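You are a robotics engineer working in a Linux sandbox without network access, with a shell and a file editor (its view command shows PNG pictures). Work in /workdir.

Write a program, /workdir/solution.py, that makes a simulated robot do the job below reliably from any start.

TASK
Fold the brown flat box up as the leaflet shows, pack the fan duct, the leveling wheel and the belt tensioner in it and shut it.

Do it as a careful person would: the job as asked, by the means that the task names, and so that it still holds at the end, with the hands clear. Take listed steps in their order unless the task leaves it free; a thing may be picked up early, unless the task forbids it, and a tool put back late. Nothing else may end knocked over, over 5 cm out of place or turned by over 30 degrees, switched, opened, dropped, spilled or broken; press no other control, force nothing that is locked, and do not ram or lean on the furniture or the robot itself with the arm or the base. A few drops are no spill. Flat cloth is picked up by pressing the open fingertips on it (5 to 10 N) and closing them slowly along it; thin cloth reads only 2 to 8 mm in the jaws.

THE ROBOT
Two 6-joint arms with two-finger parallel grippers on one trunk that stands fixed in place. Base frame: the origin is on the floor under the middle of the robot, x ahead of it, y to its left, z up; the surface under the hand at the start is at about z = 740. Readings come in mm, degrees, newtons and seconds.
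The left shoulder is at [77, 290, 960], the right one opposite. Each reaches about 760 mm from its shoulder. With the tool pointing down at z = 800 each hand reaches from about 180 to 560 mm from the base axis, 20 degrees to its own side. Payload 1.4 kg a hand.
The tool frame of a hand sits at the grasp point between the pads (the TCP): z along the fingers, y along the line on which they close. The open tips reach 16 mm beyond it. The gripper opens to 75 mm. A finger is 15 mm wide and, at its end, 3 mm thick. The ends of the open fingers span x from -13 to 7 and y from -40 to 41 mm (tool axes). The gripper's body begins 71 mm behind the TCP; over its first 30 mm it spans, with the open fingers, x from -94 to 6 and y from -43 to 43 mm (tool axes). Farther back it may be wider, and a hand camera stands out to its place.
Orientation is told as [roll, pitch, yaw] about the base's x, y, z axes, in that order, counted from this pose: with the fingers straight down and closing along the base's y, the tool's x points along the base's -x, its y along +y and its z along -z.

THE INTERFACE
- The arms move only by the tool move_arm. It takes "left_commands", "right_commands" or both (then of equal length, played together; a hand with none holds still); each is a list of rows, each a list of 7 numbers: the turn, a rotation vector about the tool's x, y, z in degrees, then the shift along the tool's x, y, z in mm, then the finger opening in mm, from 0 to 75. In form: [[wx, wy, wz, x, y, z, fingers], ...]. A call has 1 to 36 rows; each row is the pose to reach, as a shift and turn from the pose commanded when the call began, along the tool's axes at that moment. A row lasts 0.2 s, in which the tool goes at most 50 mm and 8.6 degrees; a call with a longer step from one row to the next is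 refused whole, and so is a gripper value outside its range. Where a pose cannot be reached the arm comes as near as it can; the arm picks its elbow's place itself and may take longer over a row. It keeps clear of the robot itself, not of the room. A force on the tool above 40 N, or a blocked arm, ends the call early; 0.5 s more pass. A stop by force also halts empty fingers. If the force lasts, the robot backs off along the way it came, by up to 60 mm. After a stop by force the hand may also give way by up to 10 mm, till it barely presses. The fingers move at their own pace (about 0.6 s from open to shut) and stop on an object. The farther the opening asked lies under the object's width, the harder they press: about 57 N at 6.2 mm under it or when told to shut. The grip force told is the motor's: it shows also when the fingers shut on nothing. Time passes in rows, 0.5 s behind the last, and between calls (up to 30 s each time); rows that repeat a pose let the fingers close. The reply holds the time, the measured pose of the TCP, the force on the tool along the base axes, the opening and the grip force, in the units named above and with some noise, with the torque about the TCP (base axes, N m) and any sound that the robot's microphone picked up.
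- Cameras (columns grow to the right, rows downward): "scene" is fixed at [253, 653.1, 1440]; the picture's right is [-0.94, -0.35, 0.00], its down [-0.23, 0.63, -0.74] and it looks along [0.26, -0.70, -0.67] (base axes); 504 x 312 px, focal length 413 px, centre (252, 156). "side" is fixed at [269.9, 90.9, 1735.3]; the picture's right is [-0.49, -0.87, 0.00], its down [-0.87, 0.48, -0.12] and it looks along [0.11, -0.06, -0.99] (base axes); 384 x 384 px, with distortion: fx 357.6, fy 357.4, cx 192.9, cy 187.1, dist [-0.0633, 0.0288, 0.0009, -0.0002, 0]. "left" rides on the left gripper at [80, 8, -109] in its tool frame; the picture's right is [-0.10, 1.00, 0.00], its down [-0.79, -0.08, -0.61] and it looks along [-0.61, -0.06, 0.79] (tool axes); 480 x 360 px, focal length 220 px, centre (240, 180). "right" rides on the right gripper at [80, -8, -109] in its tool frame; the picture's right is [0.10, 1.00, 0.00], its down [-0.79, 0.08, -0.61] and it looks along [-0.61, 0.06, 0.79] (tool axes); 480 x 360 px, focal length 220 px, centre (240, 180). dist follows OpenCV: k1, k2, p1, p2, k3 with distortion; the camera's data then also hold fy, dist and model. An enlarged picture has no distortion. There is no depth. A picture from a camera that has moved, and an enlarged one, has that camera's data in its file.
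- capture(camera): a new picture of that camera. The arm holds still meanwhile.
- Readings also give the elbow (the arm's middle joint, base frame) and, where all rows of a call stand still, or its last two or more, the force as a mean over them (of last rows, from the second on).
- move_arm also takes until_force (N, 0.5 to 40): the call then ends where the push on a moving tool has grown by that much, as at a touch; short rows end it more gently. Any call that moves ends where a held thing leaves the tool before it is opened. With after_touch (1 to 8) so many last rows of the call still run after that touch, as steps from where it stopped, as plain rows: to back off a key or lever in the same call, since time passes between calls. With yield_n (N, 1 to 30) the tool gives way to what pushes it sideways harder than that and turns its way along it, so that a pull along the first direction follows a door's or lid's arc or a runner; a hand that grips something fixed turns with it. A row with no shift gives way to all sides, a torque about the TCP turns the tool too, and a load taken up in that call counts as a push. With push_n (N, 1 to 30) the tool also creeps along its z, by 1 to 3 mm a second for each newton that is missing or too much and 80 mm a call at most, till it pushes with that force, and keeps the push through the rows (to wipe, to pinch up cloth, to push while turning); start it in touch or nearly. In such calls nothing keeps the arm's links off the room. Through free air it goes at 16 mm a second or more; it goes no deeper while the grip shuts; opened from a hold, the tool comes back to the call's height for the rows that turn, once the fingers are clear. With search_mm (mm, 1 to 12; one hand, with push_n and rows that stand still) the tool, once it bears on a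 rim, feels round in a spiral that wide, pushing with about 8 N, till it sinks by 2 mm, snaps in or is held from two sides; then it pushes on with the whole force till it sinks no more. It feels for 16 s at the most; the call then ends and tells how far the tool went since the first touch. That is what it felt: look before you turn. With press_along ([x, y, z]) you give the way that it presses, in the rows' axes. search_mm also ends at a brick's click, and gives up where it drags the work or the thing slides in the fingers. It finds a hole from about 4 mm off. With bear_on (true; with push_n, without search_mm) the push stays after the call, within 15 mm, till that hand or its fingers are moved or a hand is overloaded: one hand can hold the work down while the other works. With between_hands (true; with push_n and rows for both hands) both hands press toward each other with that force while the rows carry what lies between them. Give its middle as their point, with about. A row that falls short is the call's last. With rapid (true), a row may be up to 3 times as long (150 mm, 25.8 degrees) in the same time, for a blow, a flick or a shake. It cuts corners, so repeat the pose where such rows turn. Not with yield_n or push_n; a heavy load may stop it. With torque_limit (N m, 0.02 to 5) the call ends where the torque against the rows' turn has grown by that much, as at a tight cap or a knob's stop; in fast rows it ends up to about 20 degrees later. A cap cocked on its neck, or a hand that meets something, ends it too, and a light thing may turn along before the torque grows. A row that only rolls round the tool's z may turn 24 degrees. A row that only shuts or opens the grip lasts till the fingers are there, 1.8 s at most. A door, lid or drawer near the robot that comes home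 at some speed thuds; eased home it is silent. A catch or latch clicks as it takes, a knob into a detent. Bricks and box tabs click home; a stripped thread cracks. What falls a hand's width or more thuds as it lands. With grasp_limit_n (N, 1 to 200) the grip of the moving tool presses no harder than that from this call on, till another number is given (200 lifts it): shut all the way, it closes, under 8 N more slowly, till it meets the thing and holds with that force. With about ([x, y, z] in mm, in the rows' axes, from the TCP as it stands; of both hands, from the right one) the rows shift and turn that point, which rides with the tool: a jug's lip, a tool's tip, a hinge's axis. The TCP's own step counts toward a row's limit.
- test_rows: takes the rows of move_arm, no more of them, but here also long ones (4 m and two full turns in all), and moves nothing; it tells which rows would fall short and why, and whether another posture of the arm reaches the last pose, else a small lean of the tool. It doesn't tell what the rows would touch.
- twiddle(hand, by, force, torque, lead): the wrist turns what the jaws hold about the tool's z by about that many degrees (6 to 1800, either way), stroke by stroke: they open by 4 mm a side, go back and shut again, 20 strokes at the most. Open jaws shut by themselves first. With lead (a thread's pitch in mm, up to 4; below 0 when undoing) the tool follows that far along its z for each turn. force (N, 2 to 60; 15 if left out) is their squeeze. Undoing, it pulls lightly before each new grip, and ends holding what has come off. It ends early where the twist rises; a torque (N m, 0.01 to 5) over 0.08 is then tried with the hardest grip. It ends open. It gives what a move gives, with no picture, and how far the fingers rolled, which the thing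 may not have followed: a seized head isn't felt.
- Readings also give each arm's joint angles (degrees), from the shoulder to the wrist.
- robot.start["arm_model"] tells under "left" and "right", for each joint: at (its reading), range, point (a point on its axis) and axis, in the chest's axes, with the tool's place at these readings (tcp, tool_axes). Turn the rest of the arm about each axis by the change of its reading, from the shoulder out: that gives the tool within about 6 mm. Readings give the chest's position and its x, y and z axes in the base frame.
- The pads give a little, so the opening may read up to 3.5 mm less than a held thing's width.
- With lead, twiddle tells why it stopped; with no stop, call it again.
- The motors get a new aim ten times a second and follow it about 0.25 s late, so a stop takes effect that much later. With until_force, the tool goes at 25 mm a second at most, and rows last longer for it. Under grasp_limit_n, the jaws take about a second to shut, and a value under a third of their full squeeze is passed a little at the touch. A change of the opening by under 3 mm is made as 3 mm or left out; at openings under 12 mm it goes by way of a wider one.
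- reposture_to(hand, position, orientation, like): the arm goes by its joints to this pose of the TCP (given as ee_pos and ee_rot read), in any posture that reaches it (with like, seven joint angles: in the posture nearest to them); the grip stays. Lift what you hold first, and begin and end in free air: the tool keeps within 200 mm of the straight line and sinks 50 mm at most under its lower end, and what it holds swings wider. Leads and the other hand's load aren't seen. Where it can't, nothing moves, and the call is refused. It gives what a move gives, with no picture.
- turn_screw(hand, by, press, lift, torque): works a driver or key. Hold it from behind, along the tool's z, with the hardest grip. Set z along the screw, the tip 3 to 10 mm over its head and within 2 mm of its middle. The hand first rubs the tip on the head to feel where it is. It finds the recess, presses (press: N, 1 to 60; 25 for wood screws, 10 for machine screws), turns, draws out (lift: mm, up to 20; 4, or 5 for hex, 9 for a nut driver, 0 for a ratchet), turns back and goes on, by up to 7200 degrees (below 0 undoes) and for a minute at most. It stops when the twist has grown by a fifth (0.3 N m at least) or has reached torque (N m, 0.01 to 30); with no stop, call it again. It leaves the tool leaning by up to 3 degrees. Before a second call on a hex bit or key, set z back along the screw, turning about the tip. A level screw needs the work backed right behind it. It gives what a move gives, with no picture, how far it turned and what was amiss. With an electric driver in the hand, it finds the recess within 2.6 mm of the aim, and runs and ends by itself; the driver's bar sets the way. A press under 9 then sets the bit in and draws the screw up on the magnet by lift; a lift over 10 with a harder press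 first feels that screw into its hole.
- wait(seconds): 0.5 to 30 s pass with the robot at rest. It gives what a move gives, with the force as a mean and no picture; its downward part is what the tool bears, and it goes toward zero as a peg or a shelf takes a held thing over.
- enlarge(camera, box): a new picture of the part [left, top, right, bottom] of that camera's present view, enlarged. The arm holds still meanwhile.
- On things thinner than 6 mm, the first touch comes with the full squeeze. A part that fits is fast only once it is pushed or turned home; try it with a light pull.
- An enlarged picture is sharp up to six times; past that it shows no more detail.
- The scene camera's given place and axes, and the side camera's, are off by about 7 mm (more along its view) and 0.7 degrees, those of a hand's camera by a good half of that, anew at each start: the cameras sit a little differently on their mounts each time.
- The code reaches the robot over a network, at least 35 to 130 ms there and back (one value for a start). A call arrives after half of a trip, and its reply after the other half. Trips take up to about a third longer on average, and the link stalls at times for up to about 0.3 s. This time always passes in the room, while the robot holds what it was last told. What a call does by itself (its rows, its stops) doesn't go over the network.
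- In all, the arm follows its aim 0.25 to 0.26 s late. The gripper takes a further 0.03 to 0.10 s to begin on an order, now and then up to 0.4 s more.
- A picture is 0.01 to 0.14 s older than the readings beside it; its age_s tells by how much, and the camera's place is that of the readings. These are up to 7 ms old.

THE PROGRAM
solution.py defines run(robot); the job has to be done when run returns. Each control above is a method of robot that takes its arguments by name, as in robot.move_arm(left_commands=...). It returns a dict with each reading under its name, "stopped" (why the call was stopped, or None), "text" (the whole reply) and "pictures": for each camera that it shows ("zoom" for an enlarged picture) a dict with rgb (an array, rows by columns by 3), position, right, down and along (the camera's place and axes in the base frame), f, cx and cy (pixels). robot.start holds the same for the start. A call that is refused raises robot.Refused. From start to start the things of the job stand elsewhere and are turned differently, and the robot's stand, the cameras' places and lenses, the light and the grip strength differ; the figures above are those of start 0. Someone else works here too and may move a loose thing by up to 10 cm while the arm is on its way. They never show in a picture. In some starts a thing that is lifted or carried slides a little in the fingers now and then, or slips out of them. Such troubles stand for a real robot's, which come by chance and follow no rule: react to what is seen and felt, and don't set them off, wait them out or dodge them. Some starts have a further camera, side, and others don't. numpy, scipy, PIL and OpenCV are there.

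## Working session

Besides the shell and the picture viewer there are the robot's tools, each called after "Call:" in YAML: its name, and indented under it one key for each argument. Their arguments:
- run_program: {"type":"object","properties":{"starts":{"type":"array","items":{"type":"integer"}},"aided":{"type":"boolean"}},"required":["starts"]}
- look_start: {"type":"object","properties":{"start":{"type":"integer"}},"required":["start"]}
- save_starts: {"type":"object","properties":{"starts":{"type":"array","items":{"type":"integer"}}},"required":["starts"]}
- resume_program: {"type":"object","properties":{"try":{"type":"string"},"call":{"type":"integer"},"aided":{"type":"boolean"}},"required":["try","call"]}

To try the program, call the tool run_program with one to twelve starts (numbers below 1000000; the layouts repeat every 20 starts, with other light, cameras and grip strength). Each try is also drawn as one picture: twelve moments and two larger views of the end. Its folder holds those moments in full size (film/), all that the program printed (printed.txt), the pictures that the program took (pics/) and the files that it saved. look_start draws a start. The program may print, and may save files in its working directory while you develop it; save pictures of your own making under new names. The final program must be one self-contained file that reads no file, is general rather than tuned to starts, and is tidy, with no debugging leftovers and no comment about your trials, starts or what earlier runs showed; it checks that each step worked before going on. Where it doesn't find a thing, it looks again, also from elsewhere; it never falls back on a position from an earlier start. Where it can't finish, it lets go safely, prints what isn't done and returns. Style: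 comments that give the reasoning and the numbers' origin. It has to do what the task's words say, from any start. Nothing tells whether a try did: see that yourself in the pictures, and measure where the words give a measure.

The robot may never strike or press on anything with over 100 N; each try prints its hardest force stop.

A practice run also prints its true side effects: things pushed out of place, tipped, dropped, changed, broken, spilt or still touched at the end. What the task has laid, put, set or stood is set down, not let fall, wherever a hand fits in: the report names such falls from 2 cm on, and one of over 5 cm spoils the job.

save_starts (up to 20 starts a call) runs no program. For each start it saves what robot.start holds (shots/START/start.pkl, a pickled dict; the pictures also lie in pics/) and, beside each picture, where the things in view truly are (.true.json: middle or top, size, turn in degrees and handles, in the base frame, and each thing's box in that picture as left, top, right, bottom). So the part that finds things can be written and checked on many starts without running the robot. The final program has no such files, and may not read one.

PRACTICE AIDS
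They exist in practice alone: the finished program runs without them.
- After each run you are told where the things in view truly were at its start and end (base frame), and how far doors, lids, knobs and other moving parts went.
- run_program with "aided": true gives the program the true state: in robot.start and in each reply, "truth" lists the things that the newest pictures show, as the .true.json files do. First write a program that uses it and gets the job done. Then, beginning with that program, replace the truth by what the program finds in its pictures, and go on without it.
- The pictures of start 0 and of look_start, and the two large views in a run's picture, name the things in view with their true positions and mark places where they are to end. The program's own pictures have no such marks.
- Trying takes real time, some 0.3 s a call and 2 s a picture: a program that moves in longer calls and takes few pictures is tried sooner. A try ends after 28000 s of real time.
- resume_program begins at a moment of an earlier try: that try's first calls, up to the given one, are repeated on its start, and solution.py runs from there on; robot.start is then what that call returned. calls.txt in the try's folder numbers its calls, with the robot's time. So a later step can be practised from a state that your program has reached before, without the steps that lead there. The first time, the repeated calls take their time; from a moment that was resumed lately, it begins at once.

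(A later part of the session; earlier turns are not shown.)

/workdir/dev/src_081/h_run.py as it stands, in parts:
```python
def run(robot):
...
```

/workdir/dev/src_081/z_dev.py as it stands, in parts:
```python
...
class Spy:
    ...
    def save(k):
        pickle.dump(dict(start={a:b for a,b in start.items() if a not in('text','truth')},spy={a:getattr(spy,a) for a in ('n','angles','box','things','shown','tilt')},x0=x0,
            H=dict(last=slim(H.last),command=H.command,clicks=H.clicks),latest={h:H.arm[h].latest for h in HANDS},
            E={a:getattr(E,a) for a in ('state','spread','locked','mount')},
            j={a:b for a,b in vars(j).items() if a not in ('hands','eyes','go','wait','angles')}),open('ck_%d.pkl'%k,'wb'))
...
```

View /workdir/runs/082_start118/film/02_60s.png

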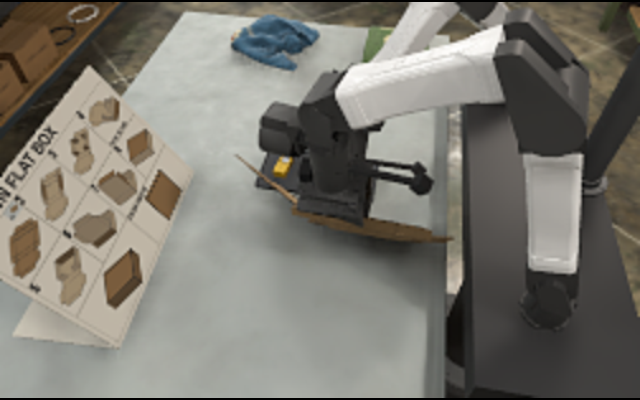

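```bash
cd /workdir && grep -n "def " solution.py | sed -n 95,175p | cut -c1-110; grep -n "def start_side" -A62 solution.py
```

```text
894:    def holder(self, hand, spot, toward, lean, yaw):
896:        def row(z, press=0.0, push=NO_FORCE):
901:    def landing(row, press, z=CARD):
909:    def travel(self, **goals):
913:        def level(spot):
920:    def park(self, hand):
924:    def let_go(self):
934:    def look(self, hands=HANDS, slack=1.0):
939:    def approach(self, **aims):
951:    def find_box(self, stray=(168, 60)):
964:    def spot(self, name):
972:    def find_part(self, name):
985:    def survey(self):
1003:    def crowded(self, box, room, margin):
1008:    def cleared(self, place, room, spare=0.0):
1015:    def way(self, places, room, count, spare=0.0):
1023:    def slide(self, places, room):
1035:    def drag(self, place, room, press=13):
1041:        def row(h, z, press=0.0, ahead=np.zeros(3), box=None, lead=0.0):
1046:        def pulling(h, before, box, lead=8.0):
1051:        def lagging(h):
1065:    def take(self, grip):
1071:    def release(self, slack=3.0):
1076:    def carry(self, place, room):
1092:    def clear_away(self):
1098:    def move_box(self, place, room):
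1113:    def achieve(self, what, done, step, *where):
1151:    def outcomes(self, name, angles, *also):
1157:    def by_edge(self, hand):
1161:        def finger(y, z, force=NO_FORCE):
1164:        def way_in():
1168:        def arc(a, share=1.0):
1173:    def from_under(self, hand):
1177:        def finger(y, z):
1180:        def way_in():
1183:        def arc(a, share=1.0):
1190:    def start_side(self, other):
1210:    def started(self, which):
1214:    def side_up(self, hand):
1219:        def finger(y, z):
1222:        def arc(a):
1245:    def ear_in(self, which, end):
1255:        def arc(a, off=0.0):
1268:        def above(a, off):
1288:    def front_bend(self):
1292:    def front_edge(self):
1295:    def front_cases(self, *outcomes):
1300:    def start_front(self):
1304:        def edge(x, z, push=0.0, lift=0.0):
1307:        def finger(*values):
1327:    def front_up(self):
1331:        def outer(x, z, push=0.0):
1334:        def grip(a, slope, r=20):
1339:        def pinching(a, slope, moment=0.0, gap=0.0, r=20, thrust=0.0):
1373:    def front_raised(self):
1376:    def front_over(self):
1380:        def finger(x, z, lean, gap=0.0, press=0.0, y=0.0):
1383:        def rising(a):
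1389:        def rolling(wall, a, gap, lean):
1434:    def seat_tabs(self):
1436:        def fingers(z, press=0.0):
1447:    def lock_front(self):
1457:    def front_locked(self):
1463:    def back_wall_up(self, place):
1471:        def tipped(a):
1483:    def pinch(self, hand, name, tip, toward, flip):
1488:        def row(angles={}, back=0.0, gap=0.0):
1492:    def twist(self, hand, pinch, peak, rest, seconds):
1494:        def ramp(a, b, count):
1500:    def wing_in(self, which, place):
1516:    def flap_in(self):
1532:    def packed(self, name):
1537:    def within_walls(self, name):
1540:    def grasp(self, name):
1558:    def hover(self, name):
1578:    def pack(self, name):
1580:        def source(up, gap, back=0.0):
1584:        def target(up, gap, shift=NO_FORCE):
1588:        def check_grip():
1627:    def lid_shut(self):
1631:    def shut(self):
1190:    def start_side(self, other):
1191-        """Give a side crease a first bend, so that a finger gets under its edge.
1192-
1193-        No finger gets under flat card. So this side is held down, and the other hand lifts the opposite one:
1194-        the whole blank hinges up on the held side's crease.
1195-        """
1196-        hand, name = OTHER[other], other + ' side'
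1197-        holder = self.holder(other, [0, SIDE[other] * 96], SIDE[other] * Y, 25, 0)
1198-        finger, way_in, arc = (self.from_under if self.started(hand) else self.by_edge)(hand)
1199-        self.approach(**{other: lambda: holder(70), hand: lambda: finger(140, 70)})
1200-        self.outcomes(name, (19, 0), hand + ' side', other + ' lid wing')
1201-        down, inward = way_in()
1202-        self.go({other: self.landing(holder, HOLD), hand: down})
1203-        self.go({other: [holder(CARD, HOLD), holder(CARD, HOLD, 4 * SIDE[hand] * Y)], hand: inward}, mm=12)
1204-        self.go({hand: [arc(a) for a in np.linspace(0, 54, 10)]}, mm=12)
1205-        self.wait(3)
1206-        self.go({hand: [arc(a) for a in (40, 30, 20)] + [arc(12, 0.25), finger(140, 55)]}, mm=25)
1207-        self.go({other: [holder(8), holder(70)], hand: [finger(140, 70)]})
1208-        self.look(slack=12)
1209-
1210-    def started(self, which):
1211-        """At 13 degrees a side's edge is 10 mm over the table."""
1212-        return self.angles()[which + ' side'] > 13
1213-
1214-    def side_up(self, hand):
1215-        """Slip the shut fingers under a side, and push it up and far over while the bottom is held."""
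1216-        s, other, name = SIDE[hand], OTHER[hand], hand + ' side'
1217-        holder = self.holder(other, [0, -s * 15], -s * Y, 25, 0)
1218-
1219-        def finger(y, z):
1220-            return self.aim(hand, [0, s * y, z], leaning(s * Y, 33))
1221-
1222-        def arc(a):
1223-            R = leaning(s * Y, np.interp(a, [45, 80, 105, 140], [33, 14, 12, 30]))
1224-            moment = np.clip((a - first) / 14, 0, 1) * np.interp(a, [35, 60, 75, 90], [150, 210, 210, 175])
1225-            return bearing(name, {name: a}, name, 43.5, np.interp(a, [100, 135], [27, 31]), R, moment)
1226-        if not self.started(hand):
1227-            return self.start_side(hand)
1228-        self.approach(**{other: lambda: holder(70), hand: lambda: finger(140, 70)})
1229-        first = self.angles()[name]
1230-        self.outcomes(name, (80, 55, 25, 5), hand + ' front ear', hand + ' back ear')
1231-        self.go({other: self.landing(holder, HOLD) + [holder(CARD, HOLD, 3 * s * Y)],
1232-                 hand: [finger(138, z) for z in (30, 30, 26, 22, 18, 14, 10, SCOOP)]
1233-                 + [finger(y, SCOOP) for y in (132, 123, 114)]})
1234-        trim = self.steer(hand, [[arc(a) for a in (min(first + 8, 35), 40, 55, 65, 75)]], 0.8 * Z, mm=10)
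1235-        self.steer(hand, [[arc(a) for a in leg] for leg in ((90, 105, 118), (133, 148), (156,))],
1236-                   0.4 * Y + 0.8 * Z, trim, mm=10)
1237-        self.wait(3.5)
1238-        self.go({hand: [finger(70, 30), finger(90, 40), finger(115, 45), finger(115, 70)],
1239-                 other: [holder(CARD, HOLD)]}, mm=25)
1240-        self.go({other: [holder(8), holder(70)]})
1241-        self.look(slack=5)
1242-
1243-    # ---- ears
1244-
1245-    def ear_in(self, which, end):
1246-        """Sweep an ear round with the side of the shut fingers: the left hand at the back, the right at the front."""
1247-        name, hand = f'{which} {end} ear', 'left' if end == 'back' else 'right'
1248-        if end == 'back':
1249-            holder = self.holder('right', [-48, 15], -X, 32, -90)
1250-        else:
1251-            holder = self.holder('left', [25, 25], X, 25, -90)
1252-        fingers = np.array([[x, y * (2.3 + 0.17 * d), -d] for d in np.linspace(0, 26, 5)
```

```bash
cd /workdir && python - <<'E'
from PIL import Image, ImageDraw
def sheet(run, names, out, cols=4):
    W,H=400,300
    rows=(len(names)+cols-1)//cols
    S=Image.new('RGB',(W*cols,H*rows))
    for i,n in enumerate(names):
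        im=Image.open(f'runs/{run}/pics/{n}.png').convert('RGB').resize((W,H))
        ImageDraw.Draw(im).text((4,4),f'{run[4:]} {n}',fill=(255,255,0))
        S.paste(im,(W*(i%cols),H*(i//cols)))
    return S
a=sheet('082_start118',['310_right','318_left','319_right','323_right'],None)
b=sheet('082_start119',['275_right','283_left','284_right','288_right'],None)
S=Image.new('RGB',(1600,600)); S.paste(a,(0,0)); S.paste(b,(0,300)); S.save('dev/slips082.png')
E
```

```text
(no output)
```

View /workdir/dev/slips082.png

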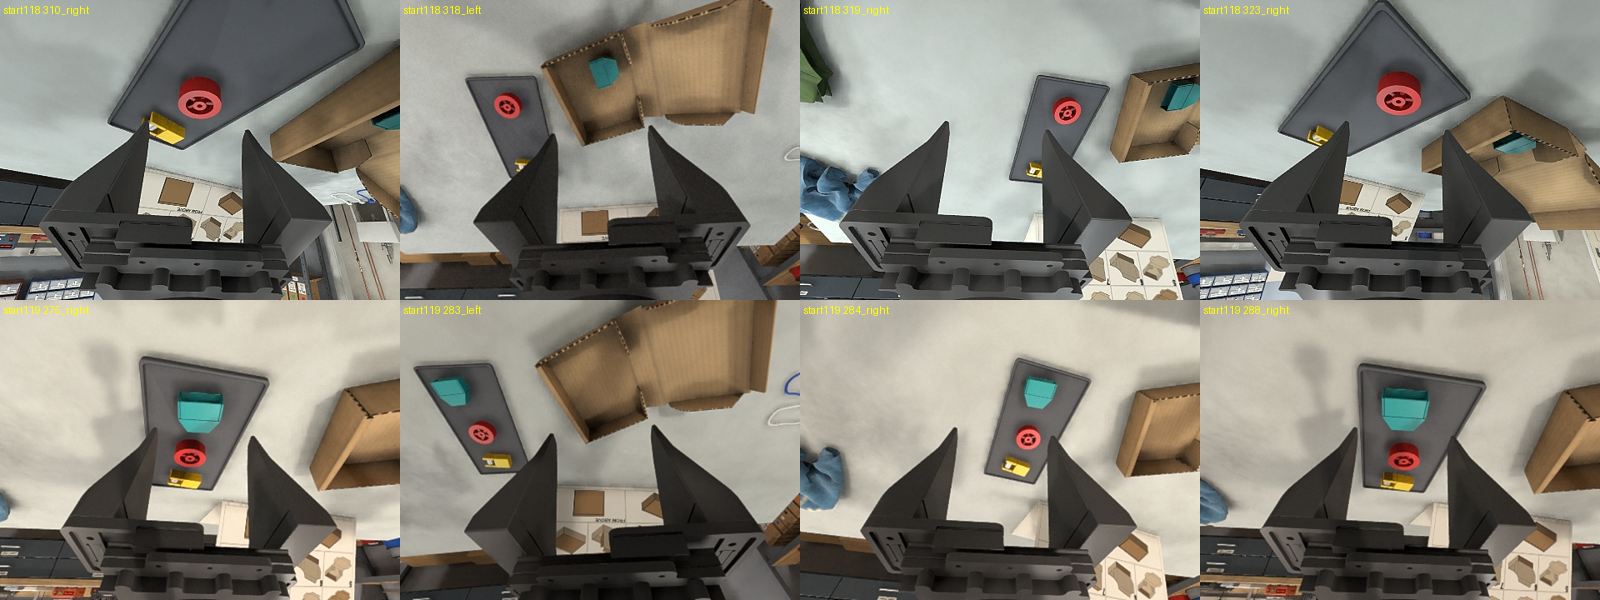

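```bash
cd /workdir && python - <<'E'
from PIL import Image, ImageDraw
import glob
S=Image.new('RGB',(1600,1200))
for i,s in enumerate(range(112,120)):
    for j,h in enumerate(('left','right')):
        f=sorted(glob.glob(f'runs/082_start{s}/pics/*_{h}.png'))[-1]
        im=Image.open(f).convert('RGB').resize((400,300))
        ImageDraw.Draw(im).text((4,4),f'{s} {f.split("/")[-1]}',fill=(255,0,0))
        S.paste(im,(400*(i%4),600*(i//4)+300*j))
S.save('dev/ends082.png')
E
cmp solution.py runs/082_start119/solution.py && cmp solution.py runs/081_start100/solution.py && echo "same file in both batches"; cat runs/08[12]_start*/printed.txt | sort | uniq -c; grep -c . runs/081_start*/printed.txt
```

```text
same file in both batches
     20 The box is folded, packed and shut.
      1 fold the right wing in: the box is not where it was
      1 pack the fan duct: the fan duct is not in the fingers
      1 pack the leveling wheel: the leveling wheel is not in the fingers
      1 raise the front wall: stopped in row 3 (left hand): the force on the tool passed its limit at 40 N (the readings are from after the stop); the commanded pose is now the measured one
      1 start the front wall: stopped in row 8 (right hand): the arm was blocked (hand on something outside); the commanded pose is now the measured one
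      3 start the right side: not yet
runs/081_start100/printed.txt:1
runs/081_start101/printed.txt:1
runs/081_start102/printed.txt:1
runs/081_start103/printed.txt:1
runs/081_start104/printed.txt:2
runs/081_start105/printed.txt:1
runs/081_start106/printed.txt:2
runs/081_start107/printed.txt:1
runs/081_start108/printed.txt:2
runs/081_start109/printed.txt:1
runs/081_start110/printed.txt:1
runs/081_start111/printed.txt:1
```

View /workdir/dev/ends082.png

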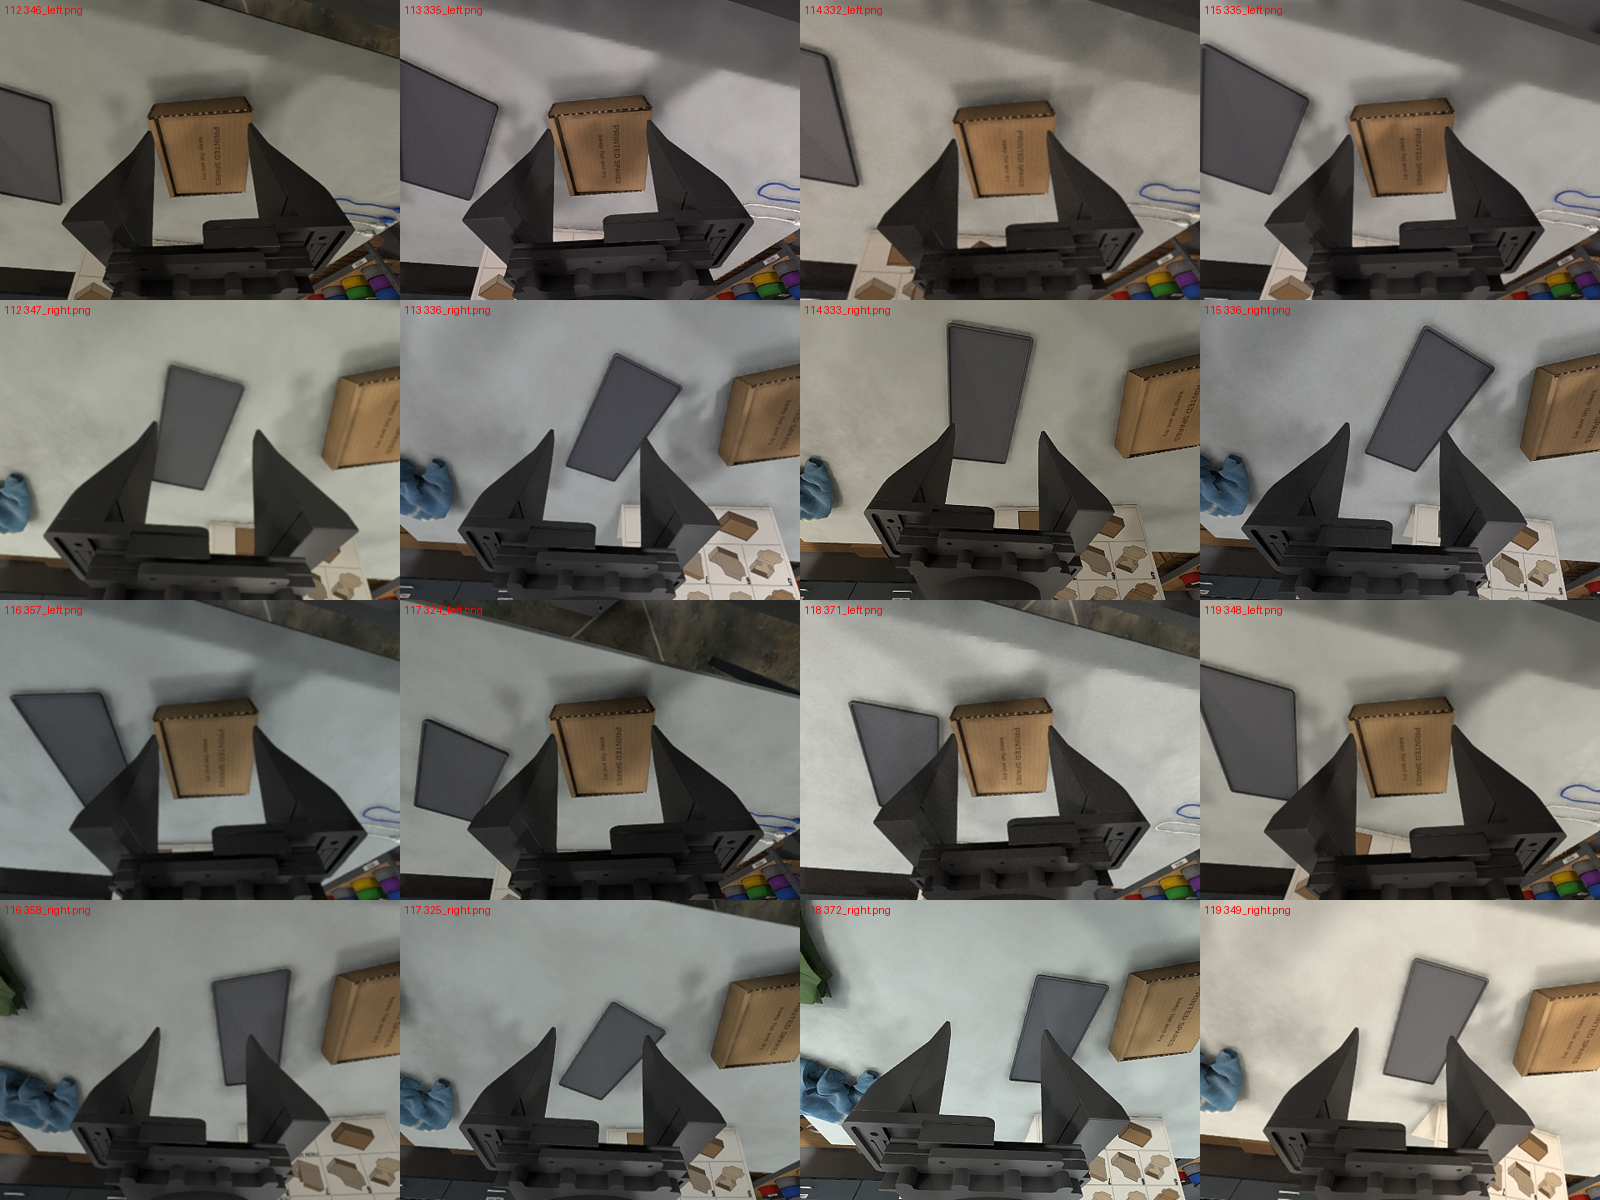

